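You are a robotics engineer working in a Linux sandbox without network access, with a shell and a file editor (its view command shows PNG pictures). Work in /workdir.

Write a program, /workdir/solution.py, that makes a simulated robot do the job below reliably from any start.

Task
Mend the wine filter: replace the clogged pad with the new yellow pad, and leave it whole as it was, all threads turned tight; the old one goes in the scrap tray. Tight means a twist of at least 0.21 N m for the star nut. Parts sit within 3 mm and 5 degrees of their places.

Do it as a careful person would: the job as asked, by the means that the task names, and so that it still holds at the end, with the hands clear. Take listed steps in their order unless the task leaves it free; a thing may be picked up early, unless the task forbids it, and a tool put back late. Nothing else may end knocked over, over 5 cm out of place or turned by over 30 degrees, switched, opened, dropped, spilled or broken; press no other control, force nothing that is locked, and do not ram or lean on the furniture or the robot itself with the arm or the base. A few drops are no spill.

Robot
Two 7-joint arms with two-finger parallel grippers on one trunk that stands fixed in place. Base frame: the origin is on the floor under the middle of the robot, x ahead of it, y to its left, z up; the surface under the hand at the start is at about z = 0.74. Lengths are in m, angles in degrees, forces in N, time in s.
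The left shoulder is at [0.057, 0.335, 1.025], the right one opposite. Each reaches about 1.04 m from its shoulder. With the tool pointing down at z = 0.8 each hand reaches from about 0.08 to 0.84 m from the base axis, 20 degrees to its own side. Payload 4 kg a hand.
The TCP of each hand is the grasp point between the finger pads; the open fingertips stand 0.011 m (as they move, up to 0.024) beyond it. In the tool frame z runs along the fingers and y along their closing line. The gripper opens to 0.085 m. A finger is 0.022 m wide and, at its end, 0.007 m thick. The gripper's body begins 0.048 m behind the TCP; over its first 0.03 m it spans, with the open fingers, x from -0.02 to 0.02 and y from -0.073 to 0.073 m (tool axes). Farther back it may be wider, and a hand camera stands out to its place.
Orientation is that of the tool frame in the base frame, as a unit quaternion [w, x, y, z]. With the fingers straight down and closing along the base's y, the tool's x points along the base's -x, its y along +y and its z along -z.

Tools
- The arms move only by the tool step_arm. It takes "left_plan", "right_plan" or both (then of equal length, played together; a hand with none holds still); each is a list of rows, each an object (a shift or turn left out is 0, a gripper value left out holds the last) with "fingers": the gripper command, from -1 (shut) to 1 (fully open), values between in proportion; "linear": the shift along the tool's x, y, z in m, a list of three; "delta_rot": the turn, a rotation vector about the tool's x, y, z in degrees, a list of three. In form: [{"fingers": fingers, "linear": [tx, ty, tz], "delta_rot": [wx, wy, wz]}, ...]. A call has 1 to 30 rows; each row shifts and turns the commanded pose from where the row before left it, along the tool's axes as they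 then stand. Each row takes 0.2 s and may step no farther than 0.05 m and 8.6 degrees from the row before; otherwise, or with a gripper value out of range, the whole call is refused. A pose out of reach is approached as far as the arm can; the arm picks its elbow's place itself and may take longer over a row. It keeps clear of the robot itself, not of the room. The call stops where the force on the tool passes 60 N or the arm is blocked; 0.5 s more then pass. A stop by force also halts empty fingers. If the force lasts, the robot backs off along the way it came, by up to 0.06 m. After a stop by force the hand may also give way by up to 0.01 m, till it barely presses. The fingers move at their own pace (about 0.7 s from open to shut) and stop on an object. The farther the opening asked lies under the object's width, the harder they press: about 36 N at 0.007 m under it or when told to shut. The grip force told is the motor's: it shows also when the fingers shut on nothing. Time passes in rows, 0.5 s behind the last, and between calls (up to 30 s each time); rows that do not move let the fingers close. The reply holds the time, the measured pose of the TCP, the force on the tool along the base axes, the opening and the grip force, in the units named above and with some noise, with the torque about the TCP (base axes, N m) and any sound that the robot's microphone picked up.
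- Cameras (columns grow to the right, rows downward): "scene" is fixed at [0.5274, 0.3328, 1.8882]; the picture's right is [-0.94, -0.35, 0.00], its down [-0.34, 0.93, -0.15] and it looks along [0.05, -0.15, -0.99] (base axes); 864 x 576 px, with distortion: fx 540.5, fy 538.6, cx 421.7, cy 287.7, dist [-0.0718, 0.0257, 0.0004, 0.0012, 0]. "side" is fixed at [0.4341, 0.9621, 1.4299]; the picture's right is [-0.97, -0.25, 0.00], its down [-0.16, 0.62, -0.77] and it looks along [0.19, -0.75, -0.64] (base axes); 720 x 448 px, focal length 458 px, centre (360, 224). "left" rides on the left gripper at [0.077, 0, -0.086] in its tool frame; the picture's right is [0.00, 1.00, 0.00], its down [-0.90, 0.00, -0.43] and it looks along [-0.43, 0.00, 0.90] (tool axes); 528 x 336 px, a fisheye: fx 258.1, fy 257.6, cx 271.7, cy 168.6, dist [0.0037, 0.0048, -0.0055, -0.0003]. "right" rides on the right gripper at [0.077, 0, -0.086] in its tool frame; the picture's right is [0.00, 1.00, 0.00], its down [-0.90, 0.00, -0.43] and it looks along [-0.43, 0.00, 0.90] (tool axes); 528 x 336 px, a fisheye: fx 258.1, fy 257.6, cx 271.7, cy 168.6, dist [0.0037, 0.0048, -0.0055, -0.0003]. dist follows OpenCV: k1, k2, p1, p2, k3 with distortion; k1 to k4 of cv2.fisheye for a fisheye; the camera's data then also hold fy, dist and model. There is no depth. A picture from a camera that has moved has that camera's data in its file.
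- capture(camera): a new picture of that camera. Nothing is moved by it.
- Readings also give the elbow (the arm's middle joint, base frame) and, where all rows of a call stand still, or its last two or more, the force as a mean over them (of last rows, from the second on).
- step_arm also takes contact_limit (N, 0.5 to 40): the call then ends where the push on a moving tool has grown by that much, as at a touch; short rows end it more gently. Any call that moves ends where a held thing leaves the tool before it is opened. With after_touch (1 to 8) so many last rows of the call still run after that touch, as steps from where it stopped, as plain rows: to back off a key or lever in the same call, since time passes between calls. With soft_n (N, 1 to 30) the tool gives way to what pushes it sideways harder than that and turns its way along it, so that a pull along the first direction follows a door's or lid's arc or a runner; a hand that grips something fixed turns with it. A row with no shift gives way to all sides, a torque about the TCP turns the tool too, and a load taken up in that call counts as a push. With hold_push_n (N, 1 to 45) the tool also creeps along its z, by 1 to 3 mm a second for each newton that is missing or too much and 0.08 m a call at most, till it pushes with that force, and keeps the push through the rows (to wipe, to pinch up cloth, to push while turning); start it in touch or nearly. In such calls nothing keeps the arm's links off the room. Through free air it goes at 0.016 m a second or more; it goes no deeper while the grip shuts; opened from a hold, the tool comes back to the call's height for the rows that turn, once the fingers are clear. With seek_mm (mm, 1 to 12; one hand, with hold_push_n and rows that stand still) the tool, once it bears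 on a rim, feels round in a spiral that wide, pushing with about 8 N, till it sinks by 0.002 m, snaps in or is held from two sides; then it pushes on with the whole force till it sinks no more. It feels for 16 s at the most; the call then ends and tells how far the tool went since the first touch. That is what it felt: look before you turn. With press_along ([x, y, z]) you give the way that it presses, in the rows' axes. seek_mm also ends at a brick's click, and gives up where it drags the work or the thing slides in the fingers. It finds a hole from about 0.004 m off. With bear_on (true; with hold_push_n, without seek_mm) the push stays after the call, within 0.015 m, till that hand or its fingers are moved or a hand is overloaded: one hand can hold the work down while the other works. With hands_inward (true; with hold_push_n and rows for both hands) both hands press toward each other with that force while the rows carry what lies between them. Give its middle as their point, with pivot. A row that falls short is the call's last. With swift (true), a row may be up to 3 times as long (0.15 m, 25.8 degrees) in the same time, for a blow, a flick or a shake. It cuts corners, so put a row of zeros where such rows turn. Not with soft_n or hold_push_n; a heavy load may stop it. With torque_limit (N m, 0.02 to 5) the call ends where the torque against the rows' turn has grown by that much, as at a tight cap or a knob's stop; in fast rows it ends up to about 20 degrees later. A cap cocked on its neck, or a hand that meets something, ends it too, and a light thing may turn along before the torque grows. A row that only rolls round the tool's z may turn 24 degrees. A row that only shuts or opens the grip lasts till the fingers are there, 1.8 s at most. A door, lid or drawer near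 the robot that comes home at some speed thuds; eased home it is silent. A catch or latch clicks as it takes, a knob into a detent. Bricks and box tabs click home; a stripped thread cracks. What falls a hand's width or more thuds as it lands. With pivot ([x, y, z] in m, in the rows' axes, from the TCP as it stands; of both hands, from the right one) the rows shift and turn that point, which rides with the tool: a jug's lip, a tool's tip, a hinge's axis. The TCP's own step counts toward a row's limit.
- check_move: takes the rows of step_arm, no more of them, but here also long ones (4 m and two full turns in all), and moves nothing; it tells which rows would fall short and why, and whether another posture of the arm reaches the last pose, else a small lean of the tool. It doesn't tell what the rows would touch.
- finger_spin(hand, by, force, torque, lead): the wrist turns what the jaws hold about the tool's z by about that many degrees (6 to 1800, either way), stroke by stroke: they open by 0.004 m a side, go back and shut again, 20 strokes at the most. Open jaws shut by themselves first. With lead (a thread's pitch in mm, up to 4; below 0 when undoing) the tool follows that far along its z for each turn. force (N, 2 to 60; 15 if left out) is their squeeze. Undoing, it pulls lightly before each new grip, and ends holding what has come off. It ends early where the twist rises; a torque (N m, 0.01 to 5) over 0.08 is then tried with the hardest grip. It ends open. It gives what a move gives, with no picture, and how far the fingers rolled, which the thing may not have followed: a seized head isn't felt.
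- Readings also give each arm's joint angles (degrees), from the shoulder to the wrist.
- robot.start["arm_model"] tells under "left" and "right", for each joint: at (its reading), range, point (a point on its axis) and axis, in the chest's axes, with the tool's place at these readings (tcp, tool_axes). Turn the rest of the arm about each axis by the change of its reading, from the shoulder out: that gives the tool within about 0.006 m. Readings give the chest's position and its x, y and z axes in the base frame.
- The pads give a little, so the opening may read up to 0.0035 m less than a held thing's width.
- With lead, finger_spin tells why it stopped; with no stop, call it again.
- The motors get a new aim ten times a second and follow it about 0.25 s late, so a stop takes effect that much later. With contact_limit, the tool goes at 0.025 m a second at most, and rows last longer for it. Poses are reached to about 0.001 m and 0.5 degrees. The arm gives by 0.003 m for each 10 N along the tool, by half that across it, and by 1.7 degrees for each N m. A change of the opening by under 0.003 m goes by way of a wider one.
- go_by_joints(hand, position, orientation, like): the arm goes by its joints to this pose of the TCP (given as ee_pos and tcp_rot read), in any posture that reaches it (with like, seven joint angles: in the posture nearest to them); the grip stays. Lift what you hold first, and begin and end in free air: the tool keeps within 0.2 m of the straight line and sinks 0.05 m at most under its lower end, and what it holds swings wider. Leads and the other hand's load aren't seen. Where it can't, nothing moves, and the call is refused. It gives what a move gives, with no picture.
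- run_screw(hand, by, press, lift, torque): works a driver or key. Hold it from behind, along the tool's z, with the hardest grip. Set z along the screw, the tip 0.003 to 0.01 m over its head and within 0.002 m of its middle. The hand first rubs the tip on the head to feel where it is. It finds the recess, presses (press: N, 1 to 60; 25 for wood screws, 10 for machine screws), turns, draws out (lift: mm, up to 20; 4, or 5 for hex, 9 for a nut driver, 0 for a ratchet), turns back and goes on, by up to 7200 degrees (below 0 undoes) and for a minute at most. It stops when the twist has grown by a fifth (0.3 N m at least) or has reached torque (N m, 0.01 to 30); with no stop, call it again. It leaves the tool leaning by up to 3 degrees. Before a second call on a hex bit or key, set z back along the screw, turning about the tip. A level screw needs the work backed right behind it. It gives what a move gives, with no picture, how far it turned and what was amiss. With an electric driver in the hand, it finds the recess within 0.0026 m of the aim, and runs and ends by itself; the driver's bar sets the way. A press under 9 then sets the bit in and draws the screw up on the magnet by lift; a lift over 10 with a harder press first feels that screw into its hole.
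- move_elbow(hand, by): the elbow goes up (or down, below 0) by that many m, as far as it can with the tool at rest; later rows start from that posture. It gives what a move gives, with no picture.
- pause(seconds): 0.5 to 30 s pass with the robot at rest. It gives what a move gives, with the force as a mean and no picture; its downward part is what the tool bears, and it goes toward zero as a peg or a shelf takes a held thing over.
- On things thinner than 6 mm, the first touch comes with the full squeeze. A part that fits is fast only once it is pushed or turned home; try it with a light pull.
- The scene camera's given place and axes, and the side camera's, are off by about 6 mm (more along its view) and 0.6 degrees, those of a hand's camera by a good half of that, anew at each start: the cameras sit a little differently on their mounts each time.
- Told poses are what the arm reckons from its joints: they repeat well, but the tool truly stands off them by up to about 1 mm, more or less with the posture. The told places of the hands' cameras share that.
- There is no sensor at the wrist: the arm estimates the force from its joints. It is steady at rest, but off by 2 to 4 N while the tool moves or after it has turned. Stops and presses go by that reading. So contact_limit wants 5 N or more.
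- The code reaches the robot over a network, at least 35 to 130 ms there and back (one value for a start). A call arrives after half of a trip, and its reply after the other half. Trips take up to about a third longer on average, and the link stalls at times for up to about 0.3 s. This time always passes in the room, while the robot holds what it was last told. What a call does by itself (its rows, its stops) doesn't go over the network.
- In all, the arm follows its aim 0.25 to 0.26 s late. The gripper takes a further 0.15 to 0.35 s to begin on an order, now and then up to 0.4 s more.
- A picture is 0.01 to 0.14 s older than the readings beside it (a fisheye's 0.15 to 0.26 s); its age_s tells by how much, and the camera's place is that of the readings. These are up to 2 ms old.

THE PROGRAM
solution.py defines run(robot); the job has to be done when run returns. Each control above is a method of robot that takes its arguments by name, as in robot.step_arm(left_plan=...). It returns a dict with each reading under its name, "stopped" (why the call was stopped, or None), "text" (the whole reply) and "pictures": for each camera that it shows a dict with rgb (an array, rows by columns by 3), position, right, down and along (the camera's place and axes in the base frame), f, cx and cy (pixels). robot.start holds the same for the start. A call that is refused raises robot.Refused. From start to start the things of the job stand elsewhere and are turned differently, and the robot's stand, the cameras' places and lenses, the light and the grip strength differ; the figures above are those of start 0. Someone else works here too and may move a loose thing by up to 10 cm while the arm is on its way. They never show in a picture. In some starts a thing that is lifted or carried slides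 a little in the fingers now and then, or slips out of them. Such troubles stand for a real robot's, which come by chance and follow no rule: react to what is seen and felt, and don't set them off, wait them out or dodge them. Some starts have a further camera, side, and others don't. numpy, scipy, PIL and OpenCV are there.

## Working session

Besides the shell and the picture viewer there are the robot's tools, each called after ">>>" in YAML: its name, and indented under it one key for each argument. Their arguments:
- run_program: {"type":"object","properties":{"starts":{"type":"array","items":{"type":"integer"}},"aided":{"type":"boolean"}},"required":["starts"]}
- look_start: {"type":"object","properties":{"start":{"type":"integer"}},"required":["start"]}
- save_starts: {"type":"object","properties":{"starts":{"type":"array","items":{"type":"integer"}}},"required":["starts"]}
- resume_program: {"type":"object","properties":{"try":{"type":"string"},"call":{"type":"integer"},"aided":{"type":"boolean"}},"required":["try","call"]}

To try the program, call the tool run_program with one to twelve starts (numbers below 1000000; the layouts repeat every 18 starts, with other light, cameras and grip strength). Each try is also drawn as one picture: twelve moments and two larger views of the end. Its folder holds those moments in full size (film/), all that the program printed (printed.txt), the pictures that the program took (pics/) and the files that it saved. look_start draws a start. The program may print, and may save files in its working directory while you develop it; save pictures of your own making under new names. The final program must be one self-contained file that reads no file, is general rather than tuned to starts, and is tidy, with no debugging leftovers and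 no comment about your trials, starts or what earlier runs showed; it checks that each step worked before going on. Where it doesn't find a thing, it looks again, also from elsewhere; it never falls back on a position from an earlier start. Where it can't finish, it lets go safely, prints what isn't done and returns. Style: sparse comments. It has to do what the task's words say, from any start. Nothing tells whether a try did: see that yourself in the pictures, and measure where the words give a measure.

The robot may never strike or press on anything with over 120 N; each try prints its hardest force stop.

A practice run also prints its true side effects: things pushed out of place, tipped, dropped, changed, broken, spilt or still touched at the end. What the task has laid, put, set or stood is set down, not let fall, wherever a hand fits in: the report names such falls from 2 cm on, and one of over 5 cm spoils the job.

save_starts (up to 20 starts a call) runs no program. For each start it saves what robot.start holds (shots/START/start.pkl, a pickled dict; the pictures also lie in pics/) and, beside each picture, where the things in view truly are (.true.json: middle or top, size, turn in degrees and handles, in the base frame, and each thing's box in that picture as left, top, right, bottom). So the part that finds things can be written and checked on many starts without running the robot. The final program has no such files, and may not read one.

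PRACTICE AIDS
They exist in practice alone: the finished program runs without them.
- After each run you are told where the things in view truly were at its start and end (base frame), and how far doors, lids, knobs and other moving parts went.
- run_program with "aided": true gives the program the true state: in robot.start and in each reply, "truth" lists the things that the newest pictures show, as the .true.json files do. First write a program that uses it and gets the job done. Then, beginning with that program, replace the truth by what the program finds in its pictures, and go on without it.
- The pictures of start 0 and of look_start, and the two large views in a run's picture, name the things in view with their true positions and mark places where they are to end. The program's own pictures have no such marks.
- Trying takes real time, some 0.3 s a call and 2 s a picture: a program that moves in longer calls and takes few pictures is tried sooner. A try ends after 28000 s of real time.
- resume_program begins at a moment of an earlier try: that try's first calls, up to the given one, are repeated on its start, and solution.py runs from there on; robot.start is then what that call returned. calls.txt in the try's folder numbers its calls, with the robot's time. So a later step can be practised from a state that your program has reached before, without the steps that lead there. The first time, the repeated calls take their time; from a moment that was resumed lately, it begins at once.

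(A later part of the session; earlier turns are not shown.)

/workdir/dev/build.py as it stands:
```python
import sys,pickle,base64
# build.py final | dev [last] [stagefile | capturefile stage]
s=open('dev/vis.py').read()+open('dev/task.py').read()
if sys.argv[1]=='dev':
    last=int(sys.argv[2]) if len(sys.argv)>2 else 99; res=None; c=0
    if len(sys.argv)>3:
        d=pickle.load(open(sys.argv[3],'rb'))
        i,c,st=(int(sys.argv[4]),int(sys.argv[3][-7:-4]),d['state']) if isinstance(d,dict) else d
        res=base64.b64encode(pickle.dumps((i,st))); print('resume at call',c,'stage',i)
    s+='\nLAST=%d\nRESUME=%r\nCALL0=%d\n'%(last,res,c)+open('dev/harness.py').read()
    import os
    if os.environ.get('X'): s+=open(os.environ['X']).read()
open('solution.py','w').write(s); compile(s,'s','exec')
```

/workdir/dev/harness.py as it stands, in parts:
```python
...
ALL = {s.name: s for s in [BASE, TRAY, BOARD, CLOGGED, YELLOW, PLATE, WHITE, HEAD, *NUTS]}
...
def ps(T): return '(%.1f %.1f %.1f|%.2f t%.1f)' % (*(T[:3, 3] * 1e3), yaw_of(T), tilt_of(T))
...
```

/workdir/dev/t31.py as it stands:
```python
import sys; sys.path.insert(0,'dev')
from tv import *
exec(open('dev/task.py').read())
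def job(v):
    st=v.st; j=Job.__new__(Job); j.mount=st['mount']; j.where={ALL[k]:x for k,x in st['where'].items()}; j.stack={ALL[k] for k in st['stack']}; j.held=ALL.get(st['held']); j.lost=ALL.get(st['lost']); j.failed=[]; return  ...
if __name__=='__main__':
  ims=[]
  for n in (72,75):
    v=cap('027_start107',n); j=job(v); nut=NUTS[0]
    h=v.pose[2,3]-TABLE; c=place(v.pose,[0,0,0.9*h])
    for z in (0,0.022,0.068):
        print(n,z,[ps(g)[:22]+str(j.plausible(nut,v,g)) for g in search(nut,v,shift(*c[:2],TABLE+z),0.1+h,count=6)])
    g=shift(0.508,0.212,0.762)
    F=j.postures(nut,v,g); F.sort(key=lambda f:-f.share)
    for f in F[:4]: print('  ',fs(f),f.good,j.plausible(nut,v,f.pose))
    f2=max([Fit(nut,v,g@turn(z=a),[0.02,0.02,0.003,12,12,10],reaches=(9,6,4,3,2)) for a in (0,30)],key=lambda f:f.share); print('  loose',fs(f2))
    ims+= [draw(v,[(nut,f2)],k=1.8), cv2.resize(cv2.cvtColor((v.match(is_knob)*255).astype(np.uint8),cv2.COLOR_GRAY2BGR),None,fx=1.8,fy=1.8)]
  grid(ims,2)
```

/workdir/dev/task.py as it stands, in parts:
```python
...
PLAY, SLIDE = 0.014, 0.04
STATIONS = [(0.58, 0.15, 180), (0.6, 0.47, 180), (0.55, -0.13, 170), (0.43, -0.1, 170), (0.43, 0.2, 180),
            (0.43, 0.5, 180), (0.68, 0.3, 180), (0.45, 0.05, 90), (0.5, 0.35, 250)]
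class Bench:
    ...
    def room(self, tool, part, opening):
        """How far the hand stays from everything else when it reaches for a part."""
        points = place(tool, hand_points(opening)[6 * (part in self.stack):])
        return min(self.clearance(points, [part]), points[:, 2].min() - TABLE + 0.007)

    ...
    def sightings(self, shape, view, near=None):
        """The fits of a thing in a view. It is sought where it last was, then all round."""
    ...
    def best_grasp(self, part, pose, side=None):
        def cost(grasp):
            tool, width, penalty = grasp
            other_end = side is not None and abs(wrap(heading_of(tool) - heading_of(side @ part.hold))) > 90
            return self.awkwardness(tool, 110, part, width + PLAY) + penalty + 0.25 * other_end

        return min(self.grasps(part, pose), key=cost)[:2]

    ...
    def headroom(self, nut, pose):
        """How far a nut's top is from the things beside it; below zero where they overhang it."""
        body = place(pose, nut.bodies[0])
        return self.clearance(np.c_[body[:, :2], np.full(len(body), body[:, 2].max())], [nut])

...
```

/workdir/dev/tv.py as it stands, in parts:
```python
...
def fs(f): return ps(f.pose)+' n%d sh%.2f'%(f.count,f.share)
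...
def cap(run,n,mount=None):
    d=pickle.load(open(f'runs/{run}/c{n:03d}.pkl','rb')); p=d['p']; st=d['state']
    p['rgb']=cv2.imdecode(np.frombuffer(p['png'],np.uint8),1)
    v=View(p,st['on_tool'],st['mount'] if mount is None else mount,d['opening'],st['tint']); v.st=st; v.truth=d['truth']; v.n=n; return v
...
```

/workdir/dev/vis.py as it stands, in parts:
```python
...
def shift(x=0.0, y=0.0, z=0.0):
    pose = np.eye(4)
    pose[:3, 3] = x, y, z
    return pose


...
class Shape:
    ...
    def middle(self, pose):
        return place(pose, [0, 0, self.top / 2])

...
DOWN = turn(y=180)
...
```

```bash
cd /workdir && cat > dev/t37.py <<'E'
import sys,re,glob; sys.path.insert(0,'dev')
from t31 import *
def survey(run,name,ns,last):
    V=[cap(run,n) for n in ns]; j=job(V[0]); nut=ALL[name]; j.lost=nut; j.where[nut]=shift(*last)
    for v in V:
        F=j.sightings(nut,v); F.sort(key=lambda f:-f.share)
        print('  ',[fs(f) for f in F[:2]])
    it=iter(V); j.travel=lambda t:None; j.look=lambda:next(it); j.hand=type('H',(),{'aim':DOWN})
    import t31; t31.STATIONS[:]=[(0.5,0,0)]*(len(ns)-1)
    t=time.time(); p=j.survey(nut); print(run,ps(p),nut.middle(p)*1e3,[t['centre'] for t in V[0].truth if t['name']=='star nut'],time.time()-t)
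    tool,w=j.best_grasp(nut,p); print(' room',j.room(tool,nut,w+PLAY),'head',j.headroom(nut,p))
survey('033_start57','first star nut',[74,77,80,83,86,89,92,95,98],(.6445,.22))
survey('033_start69','second star nut',[123,126,129,132,135,138],(.57,.111))
E
python3 dev/t37.py; sed -n 135,200p runs/033_start69/log.txt | cut -c1-220
```

```text
   ['(662.1 214.3 776.5 | yaw -156.78 rx 30.00 ry 60.00) n49 sh0.79', '(652.0 230.0 770.0 | yaw 53.42 rx 26.95 ry 51.71) n46 sh0.77']
   ['(657.6 210.3 770.0 | yaw 169.21 rx 26.95 ry 51.71) n57 sh0.97', '(657.7 210.3 770.0 | yaw 169.33 rx 26.95 ry 51.71) n57 sh0.97']
   ['(658.4 211.5 770.0 | yaw 167.06 rx 26.95 ry 51.71) n50 sh0.79', '(658.0 211.7 770.0 | yaw 165.58 rx 26.95 ry 51.71) n50 sh0.79']
   ['(652.2 225.7 762.0 | yaw 26.15 rx -0.00 ry -0.00) n52 sh0.96', '(652.2 225.7 762.0 | yaw 27.40 rx -0.00 ry -0.00) n52 sh0.96']
   ['(255.7 133.6 748.0 | yaw -127.06 rx 26.95 ry 51.71) n18 sh0.64']
   ['(703.4 171.8 822.5 | yaw -30.71 rx 30.00 ry 60.00) n27 sh0.96', '(695.5 176.9 822.5 | yaw -4.15 rx 30.00 ry 60.00) n24 sh0.89']
   ['(740.4 77.3 770.0 | yaw -126.97 rx 26.95 ry 51.71) n17 sh0.85', '(642.4 237.4 776.5 | yaw 50.41 rx 30.00 ry 60.00) n45 sh0.76']
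   ['(250.7 263.8 748.0 | yaw 170.84 rx 26.95 ry 51.71) n47 sh0.78', '(255.8 268.4 748.0 | yaw -173.43 rx 26.95 ry 51.71) n47 sh0.77']
   ['(656.0 208.1 776.5 | yaw 177.56 rx 30.00 ry 60.00) n44 sh0.80', '(656.3 208.4 776.5 | yaw 178.38 rx 30.00 ry 60.00) n44 sh0.80']
033_start57 (652.2 225.7 762.0 | yaw 26.15 rx -0.00 ry -0.00) [652.16 225.68 775.  ] [[0.653, 0.221, 0.777], [0.685, 0.079, 0.821]] 65.6591489315033
 room -0.0023776566992457053 head 0.005019547284348384
   ['(569.2 111.2 740.0 | yaw 0.19 rx -0.00 ry 0.00) n54 sh0.93', '(569.2 111.2 740.0 | yaw 59.55 rx 0.00 ry 0.00) n54 sh0.93']
   ['(569.0 110.9 740.0 | yaw 3.34 rx -0.00 ry 0.00) n53 sh0.91', '(568.9 110.9 740.0 | yaw -0.23 rx 0.00 ry 0.00) n52 sh0.90']
   ['(583.9 122.4 748.0 | yaw -95.73 rx 26.95 ry 51.71) n53 sh1.00', '(583.9 122.4 748.0 | yaw -95.83 rx 26.95 ry 51.71) n53 sh1.00']
   ['(570.4 112.3 740.0 | yaw 0.14 rx 0.00 ry -0.00) n34 sh0.94', '(570.4 112.3 740.0 | yaw 0.97 rx 0.00 ry -0.00) n34 sh0.94']
   ['(678.7 288.0 770.0 | yaw -47.06 rx 26.95 ry 51.71) n42 sh0.68', '(678.2 288.0 770.0 | yaw -45.91 rx 26.95 ry 51.71) n41 sh0.67']
   ['(565.8 130.6 748.0 | yaw -35.66 rx 26.95 ry 51.71) n52 sh0.93', '(567.5 130.6 748.0 | yaw -41.08 rx 26.95 ry 51.71) n51 sh0.93']
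033_start69 (583.9 122.4 748.0 | yaw -95.73 rx 26.95 ry 51.71) [573.75 116.43 753.49] [[0.487, 0.29, 0.753], [0.57, 0.112, 0.753]] 35.709235429763794
 room -0.0073293035734186 head 0.008247085773894328
!!! DROP second star nut (570.2 111.2 843.0|-113.92 t0.3)
  #118 move<travel t296/503 (569.2 111.6 873.0|-114.34 t0.1) j1 52 j7 -57 F[ 3.3  2.6 -2.3] T-0.06 w48.4/0  ['heard: thud']
  #119 move<travel t297/505 (569.2 111.6 873.0|-114.34 t0.1) j1 52 j7 -57 F[ 3.8  2.  -2. ] T-0.05 w0.0/26  
  #120 grip<check_grip t298/507 (569.2 111.6 873.0|-114.34 t0.1) j1 52 j7 -57 F[ 3.6  2.1 -1.6] T-0.05 w0.0/26  
  #121 move<travel t300/508 (570.0 110.9 992.9|-120.25 t0.1) j1 51 j7 -57 F[ 1.4  3.9 -0.9] T0.03 w0.0/26  
  #122 rest<look<survey<survey t301/510 (570.1 111.0 992.7|-120.25 t0.1) j1 51 j7 -57 F[ 1.   3.5 -1. ] T0.05 w0.0/26  
  #123 capture
  #124 move<travel t309/523 (579.8 150.5 992.7|179.89 t0.1) j1 42 j7 1 F[ 3.9  1.5 -1.1] T0.09 w0.0/26  
  #125 rest<look<survey<survey t310/523 (579.8 150.4 992.6|180.00 t0.1) j1 42 j7 1 F[ 2.4  0.8 -0.9] T0.07 w0.0/26  
  #126 capture
  #127 move<travel t319/539 (449.7 50.1 992.0|90.16 t0.2) j1 52 j7 65 F[2.2 3.2 0.2] T-0.03 w0.0/26  
  #128 rest<look<survey<survey t320/541 (449.9 50.2 991.8|90.32 t0.1) j1 52 j7 65 F[1.7 3.2 0.5] T0.00 w0.0/26  
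  #129 capture
  #130 move<travel t328/553 (429.9 200.1 992.6|179.77 t0.2) j1 58 j7 -2 F[ 3.9  1.  -3.2] T0.00 w0.0/26  
  #131 rest<look<survey<survey t329/554 (430.0 199.9 992.5|179.66 t0.1) j1 58 j7 -2 F[ 2.6  0.4 -3.1] T0.01 w0.0/26  
  #132 capture
  #133 move<travel t336/565 (679.4 300.3 992.1|-179.77 t0.1) j1 18 j7 12 F[ 1.8  3.  -0.9] T-0.06 w0.0/26  
  #134 rest<look<survey<survey t337/566 (679.4 300.1 992.9|-179.77 t0.0) j1 18 j7 12 F[ 2.4  4.2 -1.9] T-0.07 w0.0/26  
  #135 capture
  #136 move<travel t345/586 (535.0 -116.4 992.7|170.13 t0.2) j1 53 j7 -22 F[ 2.3  3.3 -2.1] T-0.05 w0.0/26  
  #137 rest<look<survey<survey t346/587 (535.0 -116.2 992.6|170.13 t0.2) j1 53 j7 -22 F[ 3.2  3.2 -1.9] T-0.05 w0.0/26  
  #138 capture
    survey second star nut (553.9 -172.4 752.0|-50.78 t65.0) [([0.487, 0.29, 0.753], -40.0, 0), ([0.57, 0.112, 0.753], 60.0, 0)]
  #139 move<travel t356/602 (540.7 -175.8 833.6|45.65 t0.2) j1 52 j7 94 F[-0.5  1.4  1.3] T0.11 w0.0/26  
  #140 rest<look<locate<pick t357/604 (540.8 -175.4 832.0|45.65 t0.3) j1 52 j7 94 F[-0.6  1.5 -1.7] T0.16 w0.0/26  
  #141 capture
    spot second star nut (656.2 -200.5 744.0|38.12 t0.0) n24 sh0.69 exp (553.9 -172.4 752.0|-50.78 t65.0) [([0.487, 0.29, 0.753], -40.0, 0), ([0.57, 0.112, 0.753], 60.0, 0)]
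  #142 move<travel t364/616 (582.2 -133.8 837.6|98.44 t0.2) j1 48 j7 48 F[ 1.9  4.  -1.3] T0.11 w0.0/26  
  #143 rest<look<locate<pick t365/618 (581.9 -133.9 837.5|98.44 t0.2) j1 48 j7 48 F[ 3.   2.  -2.5] T0.09 w0.0/26  
  #144 capture
    spot second star nut (549.4 -183.8 744.0|0.80 t0.0) n27 sh0.47 exp (656.2 -200.5 744.0|38.12 t0.0) [([0.487, 0.29, 0.753], -40.0, 0), ([0.57, 0.112, 0.753], 60.0, 0)]
  #145 move<travel t373/631 (541.2 -175.1 837.7|45.90 t0.2) j1 51 j7 94 F[-1.1  1.8 -1. ] T0.02 w0.0/26  
  #146 rest<look<locate<pick t374/632 (541.2 -175.0 837.3|46.01 t0.2) j1 51 j7 94 F[-0.8  2.8 -0.8] T0.03 w0.0/27  
  #147 capture
    spot second star nut (656.5 -200.7 744.0|90.19 t0.0) n25 sh0.69 exp (549.4 -183.8 744.0|0.80 t0.0) [([0.487, 0.29, 0.753], -40.0, 0), ([0.57, 0.112, 0.753], 60.0, 0)]
  #148 move<travel t381/646 (581.9 -133.3 837.2|105.27 t0.1) j1 48 j7 41 F[ 2.1  1.8 -2.3] T0.11 w0.0/26  
  #149 rest<look<locate<pick t382/648 (581.7 -133.7 837.4|105.21 t0.2) j1 48 j7 41 F[ 2.   1.6 -1.4] T0.07 w0.0/26  
  #150 capture
    spot second star nut (549.5 -183.3 744.0|-9.64 t0.0) n27 sh0.47 exp (656.5 -200.7 744.0|90.19 t0.0) [([0.487, 0.29, 0.753], -40.0, 0), ([0.57, 0.112, 0.753], 60.0, 0)]
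  #151 move<travel t389/660 (541.2 -174.6 836.1|50.57 t0.1) j1 52 j7 90 F[ 0.8  0.5 -0.5] T0.07 w0.0/26  
  #152 rest<look<locate<pick t390/661 (541.0 -174.3 837.0|50.67 t0.1) j1 52 j7 90 F[ 1.3  1.9 -1.6] T0.04 w0.0/26  
  #153 capture
    spot second star nut (656.6 -200.8 744.0|91.04 t0.0) n26 sh0.46 exp (549.5 -183.3 744.0|-9.64 t0.0) [([0.487, 0.29, 0.753], -40.0, 0), ([0.57, 0.112, 0.753], 60.0, 0)]
  #154 move<travel t397/671 (581.7 -133.8 837.0|106.26 t0.1) j1 48 j7 41 F[ 2.4  2.7 -1.6] T0.01 w0.0/26  
  #155 rest<look<locate<pick t398/672 (581.6 -134.0 837.2|106.10 t0.2) j1 48 j7 41 F[ 3.   2.6 -0.6] T0.03 w0.0/26  
  #156 capture
    spot second star nut (659.5 -200.3 744.0|22.14 t0.0) n29 sh0.50 exp (656.6 -200.8 744.0|91.04 t0.0) [([0.487, 0.29, 0.753], -40.0, 0), ([0.57, 0.112, 0.753], 60.0, 0)]
  #157 move<travel t405/683 (581.7 -132.9 846.3|105.11 t0.1) j1 48 j7 42 F[ 1.4  1.7 -2.3] T0.04 w0.0/26  
  #158 move<settle t406/685 (601.4 -151.7 846.1|104.95 t0.2) j1 42 j7 34 F[ 1.2  3.1 -1.5] T0.07 w0.0/26  ['left hand out of reach, approached as far as the arm can: row 1 (row 1: joint 4 at its end (1 is at the shoulder
  #159 move<settle t408/687 (602.5 -151.8 845.4|104.95 t0.3) j1 42 j7 34 F[ 0.8  3.6 -1.3] T0.08 w0.0/26  ['left hand out of reach, approached as far as the arm can: row 1 (row 1: joint 4 at its end (1 is at the shoulder
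  #160 move<settle t409/688 (603.7 -152.7 845.7|104.95 t0.7) j1 42 j7 34 F[1.5 2.  0.5] T0.06 w0.0/26  ['left hand out of reach, approached as far as the arm can: row 1 (row 1: joint 4 at its end (1 is at the shoulder); 
  #161 move<travel t411/690 (582.1 -131.8 835.3|112.18 t0.3) j1 49 j7 36 F[ 3.   1.8 -1.1] T0.09 w0.0/26  
  #162 rest<look<locate<pick t412/691 (582.0 -131.9 835.0|112.17 t0.3) j1 49 j7 36 F[ 2.8  1.5 -1.2] T0.11 w0.0/26  
  #163 capture
    spot second star nut (660.8 -200.4 744.0|22.44 t0.0) n25 sh0.43 exp (659.5 -200.3 744.0|22.14 t0.0) [([0.487, 0.29, 0.753], -40.0, 0), ([0.57, 0.112, 0.753], 60.0, 0)]
  #164 move<travel t414/694 (579.4 -130.8 843.4|105.27 t0.2) j1 49 j7 42 F[ 2.1  0.3 -0.9] T0.11 w0.0/26  
  #165 move<settle t415/695 (602.4 -151.4 843.8|105.21 t0.3) j1 42 j7 34 F[ 1.8  1.6 -0.4] T0.13 w0.0/27  ['left hand out of reach, approached as far as the arm can: row 1 (row 1: joint 4 at its end (1 is at the shoulder
  #166 move<settle t416/697 (603.3 -151.9 843.3|105.20 t0.5) j1 42 j7 34 F[ 0.7  1.1 -0.3] T0.10 w0.0/27  ['left hand out of reach, approached as far as the arm can: row 1 (row 1: joint 4 at its end (1 is at the shoulder
  #167 move<settle t418/698 (604.7 -152.6 843.5|105.20 t0.7) j1 42 j7 34 F[ 1.5  2.6 -0.9] T0.11 w0.0/26  ['left hand out of reach, approached as far as the arm can: row 1 (row 1: joint 4 at its end (1 is at the shoulder
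  #168 move<travel t420/699 (582.6 -131.4 834.5|112.43 t0.3) j1 49 j7 36 F[ 2.1  3.1 -1.3] T0.11 w0.0/26  
  #169 rest<look<locate<pick t421/701 (582.6 -131.5 834.4|112.33 t0.2) j1 49 j7 36 F[ 1.6  1.4 -0.8] T0.14 w0.0/26  
  #170 capture
    spot second star nut (662.1 -200.3 744.0|24.23 t0.0) n30 sh0.52 exp (660.8 -200.4 744.0|22.44 t0.0) [([0.487, 0.29, 0.753], -40.0, 0), ([0.57, 0.112, 0.753], 60.0, 0)]
  #171 move<travel t422/704 (580.3 -130.5 843.0|104.95 t0.1) j1 49 j7 43 F[ 3.3  0.4 -0.1] T0.05 w0.0/26  
  #172 move<settle t424/705 (603.3 -150.7 843.7|104.95 t0.4) j1 42 j7 34 F[ 1.4  1.1 -0.1] T0.02 w0.0/26  ['left hand out of reach, approached as far as the arm can: row 1 (row 1: joint 4 at its end (1 is at the shoulder
  #173 move<settle t425/707 (603.6 -151.2 843.3|104.95 t0.3) j1 42 j7 34 F[ 3.   3.4 -2.7] T0.03 w0.0/26  ['left hand out of reach, approached as far as the arm can: row 1 (row 1: joint 4 at its end (1 is at the shoulder
```

```bash
cd /workdir && python3 dev/build.py dev 2 runs/033_start69/c123.pkl 2; sed -n 115,125p runs/033_start69/calls.txt | cut -c1-120; cat dev/harness.py | head -90
```

```text
resume at call 123 stage 2
115 291.6 s pause
116 291.7 s capture
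117 294.5 s step_arm
118 295.7 s step_arm
119 297.1 s step_arm
120 297.9 s step_arm
121 299.5 s step_arm
122 300.6 s pause
123 300.7 s capture
124 308.7 s step_arm
125 309.8 s pause


# ================= DEV
import pickle, time, sys, os, base64, traceback
np.set_printoptions(precision=2, suppress=True, linewidth=200)
ALL = {s.name: s for s in [BASE, TRAY, BOARD, CLOGGED, YELLOW, PLATE, WHITE, HEAD, *NUTS]}
_T0 = time.time(); _LOG = open('log.txt', 'w'); _N = [CALL0, 0]; _TRUTH = [[]]
def L(*a):
    print(*a, file=_LOG); _LOG.flush()
def ps(T): return '(%.1f %.1f %.1f|%.2f t%.1f)' % (*(T[:3, 3] * 1e3), yaw_of(T), tilt_of(T))
def pt(T): return ps(T @ DOWN)
class Spy:
    def __init__(s, r): s.r = r; s.start = r.start; s.Refused = r.Refused
    def __getattr__(s, name):
        def call(**k):
            r = getattr(s.r, name)(**k); _N[0] += 1
            if r.get('truth'): _TRUTH[0] = r['truth']
            if name == 'capture':
                _N[1] += 1; p = dict(r['pictures']['left']); rgb = p.pop('rgb')
                p['png'] = cv2.imencode('.png', np.asarray(rgb))[1].tobytes()
                pickle.dump({'p': p, 'truth': r.get('truth'), 'opening': JOB.hand.opening, 'state': state(JOB)}, open('c%03d.pkl' % _N[0], 'wb'))
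                L('  #%d capture' % _N[0]); return r
            f = sys._getframe(1); who = []
            while f and f.f_code.co_name not in ('run', '<lambda>') and len(who) < 4: who.append(f.f_code.co_name); f = f.f_back
            w, x, y, z = r['left_tcp_rot']; T = shift(*r['left_ee_pos']); T[:3, :3] = Rotation.from_quat([x, y, z, w]).as_matrix()
            ex = [l for l in r['text'].split('\n') if not l.startswith(('left_', 'right_', 'time', 'chest', 'left joints allow', 'right joints allow'))]
            L('  #%d %s t%.0f/%d %s j1 %.0f j7 %.0f F%s T%.2f w%.1f/%.0f %s %s' % (_N[0], '<'.join(w for w in who if w != 'play'), r['time'], time.time() - _T0, pt(T), r['left_joint angles'][0], r['left_joint angles'][6], np.round(r['left_force'], 1), r['left_wrist_torque'][2], r['left_grip_width'] * 1e3, r['left_finger_force'], (r['stopped'] or '')[:110], ex or ''))
            return r
        return call
def state(j):
    return dict(mount=j.mount, on_tool=j.on_tool, tint=j.first_view.table_tint, where={k.name: v for k, v in j.where.items()}, stack=[k.name for k in j.stack], held=j.held and j.held.name, lost=j.lost and j.lost.name, in_hand=j.in_hand, girth=j.girth, doubt=j.doubt, flats={k.name: v for k, v in j.flats.items()}, taken={k.name: v for k, v in j.home_yaw.items()})
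def truth_of(shape):
    n = {'red plate': 'red filter plate', 'filter base': 'filter base'}.get(shape.name, 'star nut' if shape.small else shape.name)
    return [(t['centre'], t['yaw'], t['tilt']) for t in _TRUTH[0] if t['name'] == n]
_spot, _refit, _seated = Job.spot, Job.refit, Job.seated
def spot(self, shape, view, near=None, **k):
    p = _spot(self, shape, view, near, **k)
    f = self.fit(shape, view, p, LYING, reaches=(2, 2)) if p is not None else None
    L('    spot', shape.name, p is not None and ps(p) + ' n%d sh%.2f' % (f.count, f.share), 'exp', near is not None and ps(near), truth_of(shape) or ''); return p
def refit(self, view):
    b = self.in_hand; r = _refit(self, view); f = Fit(self.held, view, view.tool @ self.in_hand, reaches=(2, 2))
    L('    refit', self.held.name, between(np.linalg.inv(self.held.hold), self.in_hand) * [1e3, 1e3, 1e3, 1, 1, 1], 'n%d sh%.2f' % (f.count, f.share), 'KEPT' if b is self.in_hand else '', ps(view.tool @ self.in_hand), truth_of(self.held) or ''); return r
def seated(self, part):
    r = _seated(self, part); L('    seated', part.name, r, truth_of(part)); return r
Job.spot, Job.refit, Job.seated = spot, refit, seated
_survey=Job.survey
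def survey(self, shape):
    p=_survey(self, shape); L('    survey', shape.name, ps(p), truth_of(shape) or ''); return p
Job.survey=survey
_leave=Job.leave_nut
def leave(self, nut, base, **k):
    _leave(self, nut, base, **k)
    if _TRUTH[0]: self.robot.capture(camera='left'); L('   >> left', nut.name, '%.0f' % self.flats[nut], truth_of(nut), truth_of(HEAD))
Job.leave_nut=leave
def run(robot):
    global JOB
    robot = Spy(robot); first = 0
    if RESUME:
        first, st = pickle.loads(base64.b64decode(RESUME))
        job = Job.__new__(Job); job.robot = robot; JOB = job; job.failed = []
        job.hand = Hand(robot, 'left', robot.pause(seconds=0.5))
        job.mount, job.on_tool, job.in_hand = st['mount'], st['on_tool'], st['in_hand']
        job.first_view = type('V', (), {'table_tint': st['tint']})
        job.where = {ALL[k]: v for k, v in st['where'].items()}; job.stack = {ALL[k] for k in st['stack']}; job.held = ALL.get(st["held"]); job.lost = ALL.get(st.get("lost")); job.girth = st.get("girth", job.hand.opening); job.doubt = st.get("doubt", 0); job.home_yaw = {ALL[k]: v for k, v in st.get("taken", {}).items()}; job.flats = {n: st.get("flats", {}).get(n.name, 0) for n in NUTS}
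    else:
        job = JOB = Job(robot)
    steps = job.steps()
    for i, (name, step) in enumerate(steps):
        if i < first: continue
        if i > LAST: break
        pickle.dump((i, _N[0], state(job)), open('stage%02d.pkl' % i, 'wb')); L('STAGE', i, name, 'at call', _N[0])
        try: job.carry_out(step)
        except Exception as e:
            L(traceback.format_exc()); print('FAILED', i, name, repr(e)); job.withdraw(); return
        if i == 0: L('mount', job.mount * [1e3, 1e3, 1e3, 1, 1, 1], ps(job.where[BASE]))
    pickle.dump((i, _N[0], state(job)), open('stage%02d.pkl' % (i if i > LAST else i + 1), 'wb'))
    if i == len(steps) - 1 <= LAST: job.withdraw()
    print('END', time.time() - _T0)
```

>>> resume_program:
  try: "033_start69"
  call: 123
  aided: true

```text
start 69: the program ran to its end; ended at 451 s after 80 calls; force stops 0; side effects: none; picture: runs/034_start69/film.png
truly, at the start (base frame, m): filter base middle [0.614, 0.218, 0.78], turned -101.0 degrees; yellow pad middle [0.598, 0.515, 0.764], turned -85.0 degrees; red filter plate middle [0.627, 0.215, 0.786], turned -101.0 degrees; white pad middle [0.627, 0.215, 0.794], turned -101.0 degrees; filter head middle [0.627, 0.215, 0.832], turned -101.0 degrees; star nut middle [0.641, 0.284, 0.821], turned -101.0 degrees; star nut middle [0.614, 0.147, 0.821], turned -101.0 degrees; clogged pad middle [0.627, 0.215, 0.778], turned -101.0 degrees; scrap top [0.625, -0.074, 0.744], turned -99.0 degrees; scrap tray middle [0.625, -0.074, 0.751], turned -99.0 degrees
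truly, at the end (base frame, m): filter base middle [0.614, 0.218, 0.78], turned -101.0 degrees; yellow pad middle [0.598, 0.515, 0.764], turned -85.0 degrees; red filter plate middle [0.627, 0.215, 0.786], turned -101.0 degrees; white pad middle [0.627, 0.215, 0.794], turned -101.0 degrees; filter head middle [0.627, 0.215, 0.832], turned -101.0 degrees; star nut middle [0.487, 0.29, 0.753], turned -40.0 degrees; star nut middle [0.466, 0.051, 0.753], turned 57.0 degrees; clogged pad middle [0.627, 0.215, 0.778], turned -101.0 degrees; scrap top [0.625, -0.074, 0.744], turned -99.0 degrees; scrap tray middle [0.625, -0.074, 0.751], turned -99.0 degrees; muslin middle [0.4, -0.483, 0.759], its own corners [[0.305, -0.523, 0.741], [0.348, -0.45, 0.741], [0.453, -0.458, 0.741], [0.394, -0.554, 0.742]], 23% lying open; blue glass cloth middle [0.576, -0.507, 0.76], its own corners [[0.573, -0.51, 0.741], [0.62, -0.39, 0.758], [0.628, -0.435, 0.771], [0.477, -0.563, 0.741]], 22% lying open
END 717.6407563686371
```

```bash
cd /workdir && python3 dev/build.py final && awk 'length>120' solution.py; python3 -m py_compile solution.py && python3 -m pyflakes solution.py 2>&1 | head; grep -n "DEV\|pickle\|open(" solution.py; wc -l solution.py; cp solution.py dev/fallback_035.py; cp dev/task.py dev/task_035.py; cp dev/vis.py dev/vis_035.py
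```

```text
python3.13: No module named pyflakes
1545 solution.py
```

>>> run_program:
  starts: [300,301,302,303,304,305,306,307,308,309,310,311]
  aided: false

```text
start 300: the program ran to its end; ended at 995 s after 563 calls; force stops 0; side effects: none; picture: runs/035_start300/film.png
truly, at the start (base frame, m): filter base middle [0.616, 0.153, 0.78], turned -71.0 degrees; yellow pad middle [0.602, 0.496, 0.764], turned -91.0 degrees; red filter plate middle [0.629, 0.158, 0.786], turned -71.0 degrees; white pad middle [0.629, 0.158, 0.794], turned -71.0 degrees; filter head middle [0.629, 0.158, 0.832], turned -71.0 degrees; star nut middle [0.605, 0.224, 0.821], turned -71.0 degrees; star nut middle [0.652, 0.092, 0.821], turned -71.0 degrees; clogged pad middle [0.629, 0.158, 0.778], turned -71.0 degrees; scrap top [0.616, -0.141, 0.744], turned -102.0 degrees
truly, at the end (base frame, m): filter base middle [0.616, 0.153, 0.78], turned -71.0 degrees; yellow pad middle [0.629, 0.157, 0.778], turned -71.0 degrees; red filter plate middle [0.628, 0.158, 0.786], turned -71.0 degrees; white pad middle [0.628, 0.158, 0.794], turned -71.0 degrees; filter head middle [0.629, 0.157, 0.832], turned -72.0 degrees; star nut middle [0.605, 0.224, 0.821], turned -119.0 degrees; star nut middle [0.652, 0.092, 0.821], turned 64.0 degrees; clogged pad middle [0.617, -0.141, 0.746], turned -102.0 degrees; scrap top [0.617, -0.141, 0.744], turned -102.0 degrees; muslin middle [0.4, -0.533, 0.759], its own corners [[0.305, -0.573, 0.741], [0.348, -0.5, 0.741], [0.453, -0.509, 0.741], [0.394, -0.604, 0.742]], 23% lying open; blue glass cloth middle [0.575, -0.557, 0.76], its own corners [[0.573, -0.56, 0.741], [0.619, -0.44, 0.758], [0.627, -0.485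, 0.771], [0.477, -0.613, 0.741]], 22% lying open; pad board middle [0.677, 0.495, 0.751], turned -91.0 degrees
The filter is mended.

start 301: the program ran to its end; ended at 878 s after 490 calls; force stops 0; side effects: none; picture: runs/035_start301/film.png
truly, at the start (base frame, m): filter base middle [0.615, 0.199, 0.78], turned -86.0 degrees; yellow pad middle [0.593, 0.45, 0.764], turned -87.0 degrees; red filter plate middle [0.628, 0.2, 0.786], turned -86.0 degrees; white pad middle [0.628, 0.2, 0.794], turned -86.0 degrees; filter head middle [0.628, 0.2, 0.832], turned -86.0 degrees; star nut middle [0.624, 0.27, 0.821], turned -86.0 degrees; star nut middle [0.633, 0.13, 0.821], turned -86.0 degrees; clogged pad middle [0.628, 0.2, 0.778], turned -86.0 degrees; scrap top [0.606, -0.16, 0.744], turned -82.0 degrees; scrap tray middle [0.606, -0.16, 0.751], turned -82.0 degrees
truly, at the end (base frame, m): filter base middle [0.615, 0.199, 0.78], turned -86.0 degrees; yellow pad middle [0.627, 0.199, 0.778], turned -87.0 degrees; red filter plate middle [0.627, 0.199, 0.786], turned -87.0 degrees; white pad middle [0.628, 0.199, 0.794], turned -87.0 degrees; filter head middle [0.629, 0.199, 0.832], turned -86.0 degrees; star nut middle [0.624, 0.27, 0.821], turned 112.0 degrees; star nut middle [0.633, 0.13, 0.821], turned 58.0 degrees; clogged pad middle [0.608, -0.161, 0.746], turned -82.0 degrees; scrap top [0.608, -0.161, 0.744], turned -82.0 degrees; muslin middle [0.4, -0.533, 0.759], its own corners [[0.305, -0.573, 0.741], [0.348, -0.5, 0.741], [0.453, -0.509, 0.741], [0.394, -0.604, 0.742]], 23% lying open; blue glass cloth middle [0.575, -0.557, 0.76], its own corners [[0.573, -0.56, 0.741], [0.619, -0.44, 0.758], [0.627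, -0.485, 0.771], [0.477, -0.613, 0.741]], 22% lying open; pad board middle [0.667, 0.453, 0.751], turned -87.0 degrees
The filter is mended.

start 302: the program ran to its end; ended at 901 s after 494 calls; force stops 0; side effects: none; picture: runs/035_start302/film.png
truly, at the start (base frame, m): filter base middle [0.629, 0.163, 0.78], turned -52.0 degrees; yellow pad middle [0.572, 0.464, 0.764], turned -83.0 degrees; red filter plate middle [0.64, 0.171, 0.786], turned -52.0 degrees; white pad middle [0.64, 0.171, 0.794], turned -52.0 degrees; filter head middle [0.64, 0.171, 0.832], turned -52.0 degrees; star nut middle [0.597, 0.226, 0.821], turned -52.0 degrees; star nut middle [0.683, 0.116, 0.821], turned -52.0 degrees; clogged pad middle [0.64, 0.171, 0.778], turned -52.0 degrees; scrap top [0.593, -0.147, 0.744], turned -79.0 degrees; scrap tray middle [0.593, -0.147, 0.751], turned -79.0 degrees
truly, at the end (base frame, m): filter base middle [0.629, 0.163, 0.78], turned -52.0 degrees; yellow pad middle [0.641, 0.17, 0.778], turned -52.0 degrees; red filter plate middle [0.641, 0.171, 0.786], turned -52.0 degrees; white pad middle [0.641, 0.171, 0.794], turned -52.0 degrees; filter head middle [0.64, 0.172, 0.832], turned -52.0 degrees; star nut middle [0.597, 0.226, 0.821], turned -114.0 degrees; star nut middle [0.683, 0.116, 0.821], turned 128.0 degrees; clogged pad middle [0.595, -0.147, 0.746], turned -79.0 degrees; scrap top [0.593, -0.148, 0.744], turned -79.0 degrees; muslin middle [0.4, -0.533, 0.759], its own corners [[0.305, -0.573, 0.741], [0.348, -0.5, 0.741], [0.453, -0.509, 0.741], [0.394, -0.604, 0.742]], 23% lying open; blue glass cloth middle [0.575, -0.557, 0.76], its own corners [[0.573, -0.56, 0.741], [0.619,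 -0.44, 0.758], [0.627, -0.485, 0.771], [0.477, -0.613, 0.741]], 22% lying open; pad board middle [0.646, 0.474, 0.751], turned -83.0 degrees
The filter is mended.

start 303: the program ran to its end; ended at 904 s after 512 calls; force stops 0; side effects: none; picture: runs/035_start303/film.png
truly, at the start (base frame, m): filter base middle [0.614, 0.218, 0.78], turned -101.0 degrees; yellow pad middle [0.598, 0.515, 0.764], turned -85.0 degrees; red filter plate middle [0.627, 0.215, 0.786], turned -101.0 degrees; white pad middle [0.627, 0.215, 0.794], turned -101.0 degrees; filter head middle [0.627, 0.215, 0.832], turned -101.0 degrees; star nut middle [0.641, 0.284, 0.821], turned -101.0 degrees; star nut middle [0.614, 0.147, 0.821], turned -101.0 degrees; clogged pad middle [0.627, 0.215, 0.778], turned -101.0 degrees; scrap top [0.625, -0.074, 0.744], turned -99.0 degrees
truly, at the end (base frame, m): filter base middle [0.614, 0.218, 0.78], turned -101.0 degrees; yellow pad middle [0.628, 0.216, 0.778], turned -101.0 degrees; red filter plate middle [0.627, 0.216, 0.786], turned -101.0 degrees; white pad middle [0.627, 0.214, 0.794], turned -102.0 degrees; filter head middle [0.626, 0.216, 0.832], turned -101.0 degrees; star nut middle [0.641, 0.284, 0.821], turned 170.0 degrees; star nut middle [0.614, 0.147, 0.821], turned 122.0 degrees; clogged pad middle [0.629, -0.072, 0.746], turned -98.0 degrees; scrap top [0.626, -0.074, 0.744], turned -99.0 degrees; muslin middle [0.4, -0.483, 0.759], its own corners [[0.305, -0.523, 0.741], [0.348, -0.45, 0.741], [0.453, -0.458, 0.741], [0.394, -0.554, 0.742]], 23% lying open; blue glass cloth middle [0.576, -0.507, 0.76], its own corners [[0.573, -0.51, 0.741], [0.62, -0.39, 0.758], [0.628, -0.435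, 0.771], [0.477, -0.563, 0.741]], 22% lying open
The filter is mended.

start 304: the program ran to its end; ended at 886 s after 496 calls; force stops 0; side effects: none; picture: runs/035_start304/film.png
truly, at the start (base frame, m): filter base middle [0.597, 0.187, 0.78], turned -96.0 degrees; yellow pad middle [0.569, 0.474, 0.764], turned -87.0 degrees; red filter plate middle [0.61, 0.186, 0.786], turned -96.0 degrees; white pad middle [0.61, 0.186, 0.794], turned -96.0 degrees; filter head middle [0.61, 0.186, 0.832], turned -96.0 degrees; star nut middle [0.618, 0.255, 0.821], turned -96.0 degrees; star nut middle [0.602, 0.116, 0.821], turned -96.0 degrees; clogged pad middle [0.61, 0.186, 0.778], turned -96.0 degrees; scrap top [0.625, -0.152, 0.744], turned -68.0 degrees; scrap tray middle [0.625, -0.152, 0.751], turned -68.0 degrees; pad board middle [0.644, 0.478, 0.751], turned -87.0 degrees
truly, at the end (base frame, m): filter base middle [0.597, 0.187, 0.78], turned -96.0 degrees; yellow pad middle [0.611, 0.186, 0.778], turned -96.0 degrees; red filter plate middle [0.611, 0.186, 0.786], turned -97.0 degrees; white pad middle [0.611, 0.187, 0.794], turned -97.0 degrees; filter head middle [0.611, 0.187, 0.832], turned -96.0 degrees; star nut middle [0.618, 0.255, 0.821], turned 108.0 degrees; star nut middle [0.602, 0.116, 0.821], turned 59.0 degrees; clogged pad middle [0.628, -0.152, 0.746], turned -68.0 degrees; scrap top [0.626, -0.153, 0.744], turned -68.0 degrees; muslin middle [0.4, -0.533, 0.759], its own corners [[0.305, -0.573, 0.741], [0.348, -0.5, 0.741], [0.453, -0.509, 0.741], [0.394, -0.604, 0.742]], 23% lying open; blue glass cloth middle [0.575, -0.557, 0.76], its own corners [[0.573, -0.56, 0.741], [0.619, -0.44, 0.758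], [0.627, -0.485, 0.771], [0.477, -0.613, 0.741]], 22% lying open; pad board middle [0.644, 0.478, 0.751], turned -87.0 degrees
The filter is mended.

start 305: the program ran to its end; ended at 1276 s after 768 calls; force stops 0; side effects: none; picture: runs/035_start305/film.png
truly, at the start (base frame, m): filter base middle [0.514, 0.14, 0.78], turned -103.0 degrees; yellow pad middle [0.536, 0.455, 0.764], turned -97.0 degrees; red filter plate middle [0.527, 0.137, 0.786], turned -103.0 degrees; white pad middle [0.527, 0.137, 0.794], turned -103.0 degrees; filter head middle [0.527, 0.137, 0.832], turned -103.0 degrees; star nut middle [0.543, 0.205, 0.821], turned -103.0 degrees; star nut middle [0.511, 0.069, 0.821], turned -103.0 degrees; clogged pad middle [0.527, 0.137, 0.778], turned -103.0 degrees; scrap top [0.556, -0.183, 0.744], turned -86.0 degrees; pad board middle [0.61, 0.446, 0.751], turned -97.0 degrees
truly, at the end (base frame, m): filter base middle [0.514, 0.14, 0.78], turned -103.0 degrees; yellow pad middle [0.528, 0.138, 0.778], turned -104.0 degrees; red filter plate middle [0.528, 0.137, 0.786], turned -103.0 degrees; white pad middle [0.528, 0.137, 0.794], turned -104.0 degrees; filter head middle [0.527, 0.137, 0.832], turned -103.0 degrees; star nut middle [0.543, 0.205, 0.821], turned -154.0 degrees; star nut middle [0.376, 0.119, 0.753], turned 175.0 degrees; clogged pad middle [0.558, -0.182, 0.746], turned -85.0 degrees; scrap top [0.557, -0.184, 0.744], turned -86.0 degrees; muslin middle [0.35, -0.583, 0.759], its own corners [[0.255, -0.623, 0.741], [0.298, -0.55, 0.741], [0.403, -0.558, 0.741], [0.344, -0.654, 0.742]], 23% lying open; blue glass cloth middle [0.526, -0.607, 0.76], its own corners [[0.523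, -0.61, 0.741], [0.57, -0.49, 0.758], [0.578, -0.535, 0.771], [0.427, -0.663, 0.741]], 22% lying open; pad board middle [0.61, 0.446, 0.751], turned -97.0 degrees
Stopped, as the thread of the second star nut does not take. Not done: screw on the second nut; tighten the nuts; check the filter.

start 306: the program ran to its end; ended at 935 s after 532 calls; force stops 0; side effects: none; picture: runs/035_start306/film.png
truly, at the start (base frame, m): filter base middle [0.699, 0.195, 0.78], turned -96.0 degrees; yellow pad middle [0.581, 0.49, 0.764], turned -87.0 degrees; red filter plate middle [0.712, 0.194, 0.786], turned -96.0 degrees; white pad middle [0.712, 0.194, 0.794], turned -96.0 degrees; filter head middle [0.712, 0.194, 0.832], turned -96.0 degrees; star nut middle [0.719, 0.263, 0.821], turned -96.0 degrees; star nut middle [0.706, 0.124, 0.821], turned -96.0 degrees; clogged pad middle [0.712, 0.194, 0.778], turned -96.0 degrees; scrap top [0.625, -0.158, 0.744], turned -98.0 degrees
truly, at the end (base frame, m): filter base middle [0.699, 0.195, 0.78], turned -96.0 degrees; yellow pad middle [0.711, 0.195, 0.778], turned -96.0 degrees; red filter plate middle [0.711, 0.195, 0.786], turned -96.0 degrees; white pad middle [0.712, 0.195, 0.794], turned -96.0 degrees; filter head middle [0.712, 0.195, 0.832], turned -96.0 degrees; star nut middle [0.719, 0.264, 0.821], turned 114.0 degrees; star nut middle [0.706, 0.124, 0.821], turned 70.0 degrees; clogged pad middle [0.626, -0.154, 0.746], turned -98.0 degrees; scrap top [0.626, -0.159, 0.744], turned -98.0 degrees; muslin middle [0.4, -0.533, 0.759], its own corners [[0.305, -0.573, 0.741], [0.348, -0.5, 0.741], [0.453, -0.508, 0.741], [0.394, -0.604, 0.742]], 23% lying open; blue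 glass cloth middle [0.576, -0.557, 0.76], its own corners [[0.573, -0.56, 0.741], [0.62, -0.44, 0.758], [0.628, -0.485, 0.771], [0.477, -0.613, 0.741]], 22% lying open; pad board middle [0.656, 0.495, 0.751], turned -87.0 degrees
The filter is mended.

start 307: the program ran to its end; ended at 1032 s after 575 calls; force stops 0; side effects: none; picture: runs/035_start307/film.png
truly, at the start (base frame, m): filter base middle [0.642, 0.094, 0.78], turned -99.0 degrees; yellow pad middle [0.513, 0.386, 0.764], turned -99.0 degrees; red filter plate middle [0.655, 0.092, 0.786], turned -99.0 degrees; white pad middle [0.655, 0.092, 0.794], turned -99.0 degrees; filter head middle [0.655, 0.092, 0.832], turned -99.0 degrees; star nut middle [0.666, 0.161, 0.821], turned -99.0 degrees; star nut middle [0.645, 0.022, 0.821], turned -99.0 degrees; clogged pad middle [0.655, 0.092, 0.778], turned -99.0 degrees; scrap top [0.571, -0.205, 0.744], turned -92.0 degrees; pad board middle [0.587, 0.374, 0.751], turned -99.0 degrees; scrap tray middle [0.571, -0.205, 0.751], turned -92.0 degrees
truly, at the end (base frame, m): filter base middle [0.642, 0.094, 0.78], turned -99.0 degrees; yellow pad middle [0.655, 0.091, 0.778], turned -99.0 degrees; red filter plate middle [0.655, 0.093, 0.786], turned -98.0 degrees; white pad middle [0.656, 0.093, 0.794], turned -99.0 degrees; filter head middle [0.655, 0.092, 0.832], turned -100.0 degrees; star nut middle [0.666, 0.161, 0.821], turned 105.0 degrees; star nut middle [0.645, 0.022, 0.821], turned 59.0 degrees; clogged pad middle [0.573, -0.186, 0.746], turned -92.0 degrees; scrap top [0.572, -0.206, 0.744], turned -92.0 degrees; muslin middle [0.35, -0.633, 0.759], its own corners [[0.255, -0.673, 0.741], [0.298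, -0.6, 0.741], [0.403, -0.608, 0.741], [0.344, -0.704, 0.742]], 23% lying open; pad board middle [0.587, 0.374, 0.751], turned -99.0 degrees; blue glass cloth middle [0.526, -0.657, 0.76], its own corners [[0.523, -0.66, 0.741], [0.57, -0.54, 0.758], [0.578, -0.585, 0.771], [0.427, -0.713, 0.741]], 22% lying open
The filter is mended.

start 308: the program ran to its end; ended at 852 s after 493 calls; force stops 0; side effects: none; picture: runs/035_start308/film.png
truly, at the start (base frame, m): filter base middle [0.526, 0.166, 0.78], turned -55.0 degrees; yellow pad middle [0.559, 0.486, 0.764], turned -89.0 degrees; red filter plate middle [0.537, 0.174, 0.786], turned -55.0 degrees; white pad middle [0.537, 0.174, 0.794], turned -55.0 degrees; filter head middle [0.537, 0.174, 0.832], turned -55.0 degrees; star nut middle [0.497, 0.231, 0.821], turned -55.0 degrees; star nut middle [0.578, 0.117, 0.821], turned -55.0 degrees; clogged pad middle [0.537, 0.174, 0.778], turned -55.0 degrees; scrap top [0.572, -0.156, 0.744], turned -69.0 degrees; scrap tray middle [0.572, -0.156, 0.751], turned -69.0 degrees; pad board middle [0.634, 0.488, 0.751], turned -89.0 degrees
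truly, at the end (base frame, m): filter base middle [0.526, 0.166, 0.78], turned -55.0 degrees; yellow pad middle [0.539, 0.174, 0.778], turned -55.0 degrees; red filter plate middle [0.538, 0.175, 0.786], turned -55.0 degrees; white pad middle [0.538, 0.174, 0.794], turned -55.0 degrees; filter head middle [0.538, 0.174, 0.832], turned -55.0 degrees; star nut middle [0.497, 0.231, 0.821], turned -112.0 degrees; star nut middle [0.578, 0.117, 0.821], turned 112.0 degrees; clogged pad middle [0.571, -0.156, 0.746], turned -69.0 degrees; scrap top [0.572, -0.156, 0.744], turned -69.0 degrees; muslin middle [0.35, -0.533, 0.759], its own corners [[0.255, -0.573, 0.741], [0.298, -0.5, 0.741], [0.403, -0.509, 0.741], [0.344, -0.604, 0.742]], 23% lying open; blue glass cloth middle [0.525, -0.557, 0.76], its own corners [[0.523, -0.56, 0.741], [0.569, -0.44, 0.758], [0.577, -0.485, 0.771], [0.427, -0.613, 0.741]], 22% lying open; pad board middle [0.634, 0.488, 0.751], turned -89.0 degrees
The filter is mended.

start 309: the program ran to its end; ended at 1004 s after 544 calls; force stops 0; side effects: none; picture: runs/035_start309/film.png
truly, at the start (base frame, m): filter base middle [0.68, 0.15, 0.78], turned -97.0 degrees; yellow pad middle [0.593, 0.457, 0.764], turned -99.0 degrees; red filter plate middle [0.693, 0.148, 0.786], turned -97.0 degrees; white pad middle [0.693, 0.148, 0.794], turned -97.0 degrees; filter head middle [0.693, 0.148, 0.832], turned -97.0 degrees; star nut middle [0.701, 0.218, 0.821], turned -97.0 degrees; star nut middle [0.685, 0.079, 0.821], turned -97.0 degrees; clogged pad middle [0.693, 0.148, 0.778], turned -97.0 degrees; scrap top [0.628, -0.15, 0.744], turned -95.0 degrees; scrap tray middle [0.628, -0.15, 0.751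], turned -95.0 degrees; pad board middle [0.668, 0.446, 0.751], turned -99.0 degrees
truly, at the end (base frame, m): filter base middle [0.68, 0.15, 0.78], turned -96.0 degrees; yellow pad middle [0.693, 0.149, 0.778], turned -97.0 degrees; red filter plate middle [0.694, 0.149, 0.786], turned -96.0 degrees; white pad middle [0.693, 0.147, 0.794], turned -96.0 degrees; filter head middle [0.692, 0.147, 0.832], turned -96.0 degrees; star nut middle [0.701, 0.218, 0.821], turned 108.0 degrees; star nut middle [0.685, 0.079, 0.821], turned 64.0 degrees; clogged pad middle [0.629, -0.15, 0.746], turned -95.0 degrees; scrap top [0.629, -0.151, 0.744], turned -95.0 degrees; muslin middle [0.4, -0.533, 0.759], its own corners [[0.305, -0.573, 0.741], [0.348, -0.5, 0.741], [0.453, -0.508, 0.741], [0.394, -0.604, 0.742]], 23% lying open; blue glass cloth middle [0.576, -0.557, 0.76], its own corners [[0.573, -0.56, 0.741], [0.62, -0.44, 0.758], [0.628, -0.485, 0.771], [0.477, -0.613, 0.741]], 22% lying open; pad board middle [0.668, 0.446, 0.751], turned -99.0 degrees
The filter is mended.

start 310: the program ran to its end; ended at 970 s after 518 calls; force stops 0; side effects: none; picture: runs/035_start310/film.png
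truly, at the start (base frame, m): filter base middle [0.645, 0.164, 0.78], turned -121.0 degrees; yellow pad middle [0.575, 0.457, 0.764], turned -80.0 degrees; red filter plate middle [0.657, 0.157, 0.786], turned -121.0 degrees; white pad middle [0.657, 0.157, 0.794], turned -121.0 degrees; filter head middle [0.657, 0.157, 0.832], turned -121.0 degrees; star nut middle [0.693, 0.217, 0.821], turned -121.0 degrees; star nut middle [0.62, 0.098, 0.821], turned -121.0 degrees; clogged pad middle [0.657, 0.157, 0.778], turned -121.0 degrees; scrap top [0.584, -0.141, 0.744], turned -97.0 degrees; scrap tray middle [0.584, -0.141, 0.751], turned -97.0 degrees
truly, at the end (base frame, m): filter base middle [0.645, 0.164, 0.78], turned -121.0 degrees; yellow pad middle [0.655, 0.157, 0.778], turned -122.0 degrees; red filter plate middle [0.656, 0.157, 0.786], turned -122.0 degrees; white pad middle [0.658, 0.157, 0.794], turned -121.0 degrees; filter head middle [0.657, 0.156, 0.832], turned -121.0 degrees; star nut middle [0.693, 0.217, 0.821], turned 167.0 degrees; star nut middle [0.62, 0.098, 0.821], turned 17.0 degrees; clogged pad middle [0.584, -0.141, 0.746], turned -97.0 degrees; scrap top [0.584, -0.142, 0.744], turned -97.0 degrees; muslin middle [0.4, -0.533, 0.759], its own corners [[0.305, -0.573, 0.741], [0.348, -0.5, 0.741], [0.453, -0.509, 0.741], [0.394, -0.604, 0.742]], 23% lying open; blue glass cloth middle [0.575, -0.557, 0.76], its own corners [[0.573, -0.56, 0.741], [0.619, -0.44, 0.758], [0.627, -0.485, 0.771], [0.477, -0.613, 0.741]], 22% lying open; pad board middle [0.649, 0.469, 0.751], turned -80.0 degrees
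The filter is mended.

start 311: the program ran to its end; ended at 957 s after 531 calls; force stops 0; side effects: none; picture: runs/035_start311/film.png
truly, at the start (base frame, m): filter base middle [0.644, 0.177, 0.78], turned -112.0 degrees; yellow pad middle [0.609, 0.46, 0.764], turned -87.0 degrees; red filter plate middle [0.656, 0.172, 0.786], turned -112.0 degrees; white pad middle [0.656, 0.172, 0.794], turned -112.0 degrees; filter head middle [0.656, 0.172, 0.832], turned -112.0 degrees; star nut middle [0.682, 0.237, 0.821], turned -112.0 degrees; star nut middle [0.631, 0.107, 0.821], turned -112.0 degrees; clogged pad middle [0.656, 0.172, 0.778], turned -112.0 degrees; scrap top [0.625, -0.166, 0.744], turned -108.0 degrees; scrap tray middle [0.625, -0.166, 0.751], turned -108.0 degrees; pad board middle [0.684, 0.464, 0.751], turned -87.0 degrees
truly, at the end (base frame, m): filter base middle [0.644, 0.177, 0.78], turned -112.0 degrees; yellow pad middle [0.656, 0.171, 0.778], turned -112.0 degrees; red filter plate middle [0.655, 0.172, 0.786], turned -112.0 degrees; white pad middle [0.657, 0.17, 0.794], turned -112.0 degrees; filter head middle [0.656, 0.17, 0.832], turned -111.0 degrees; star nut middle [0.682, 0.237, 0.821], turned 97.0 degrees; star nut middle [0.631, 0.107, 0.821], turned 115.0 degrees; clogged pad middle [0.62, -0.155, 0.746], turned -107.0 degrees; scrap top [0.626, -0.167, 0.744], turned -108.0 degrees; muslin middle [0.4, -0.533, 0.759], its own corners [[0.305, -0.573, 0.741], [0.348, -0.5, 0.741], [0.453, -0.509, 0.741], [0.394, -0.604, 0.742]], 23% lying open; blue glass cloth middle [0.575, -0.557, 0.76], its own corners [[0.573, -0.56, 0.741], [0.619, -0.44, 0.758], [0.627, -0.485, 0.771], [0.477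, -0.613, 0.741]], 22% lying open; pad board middle [0.684, 0.464, 0.751], turned -87.0 degrees
The filter is mended.
```

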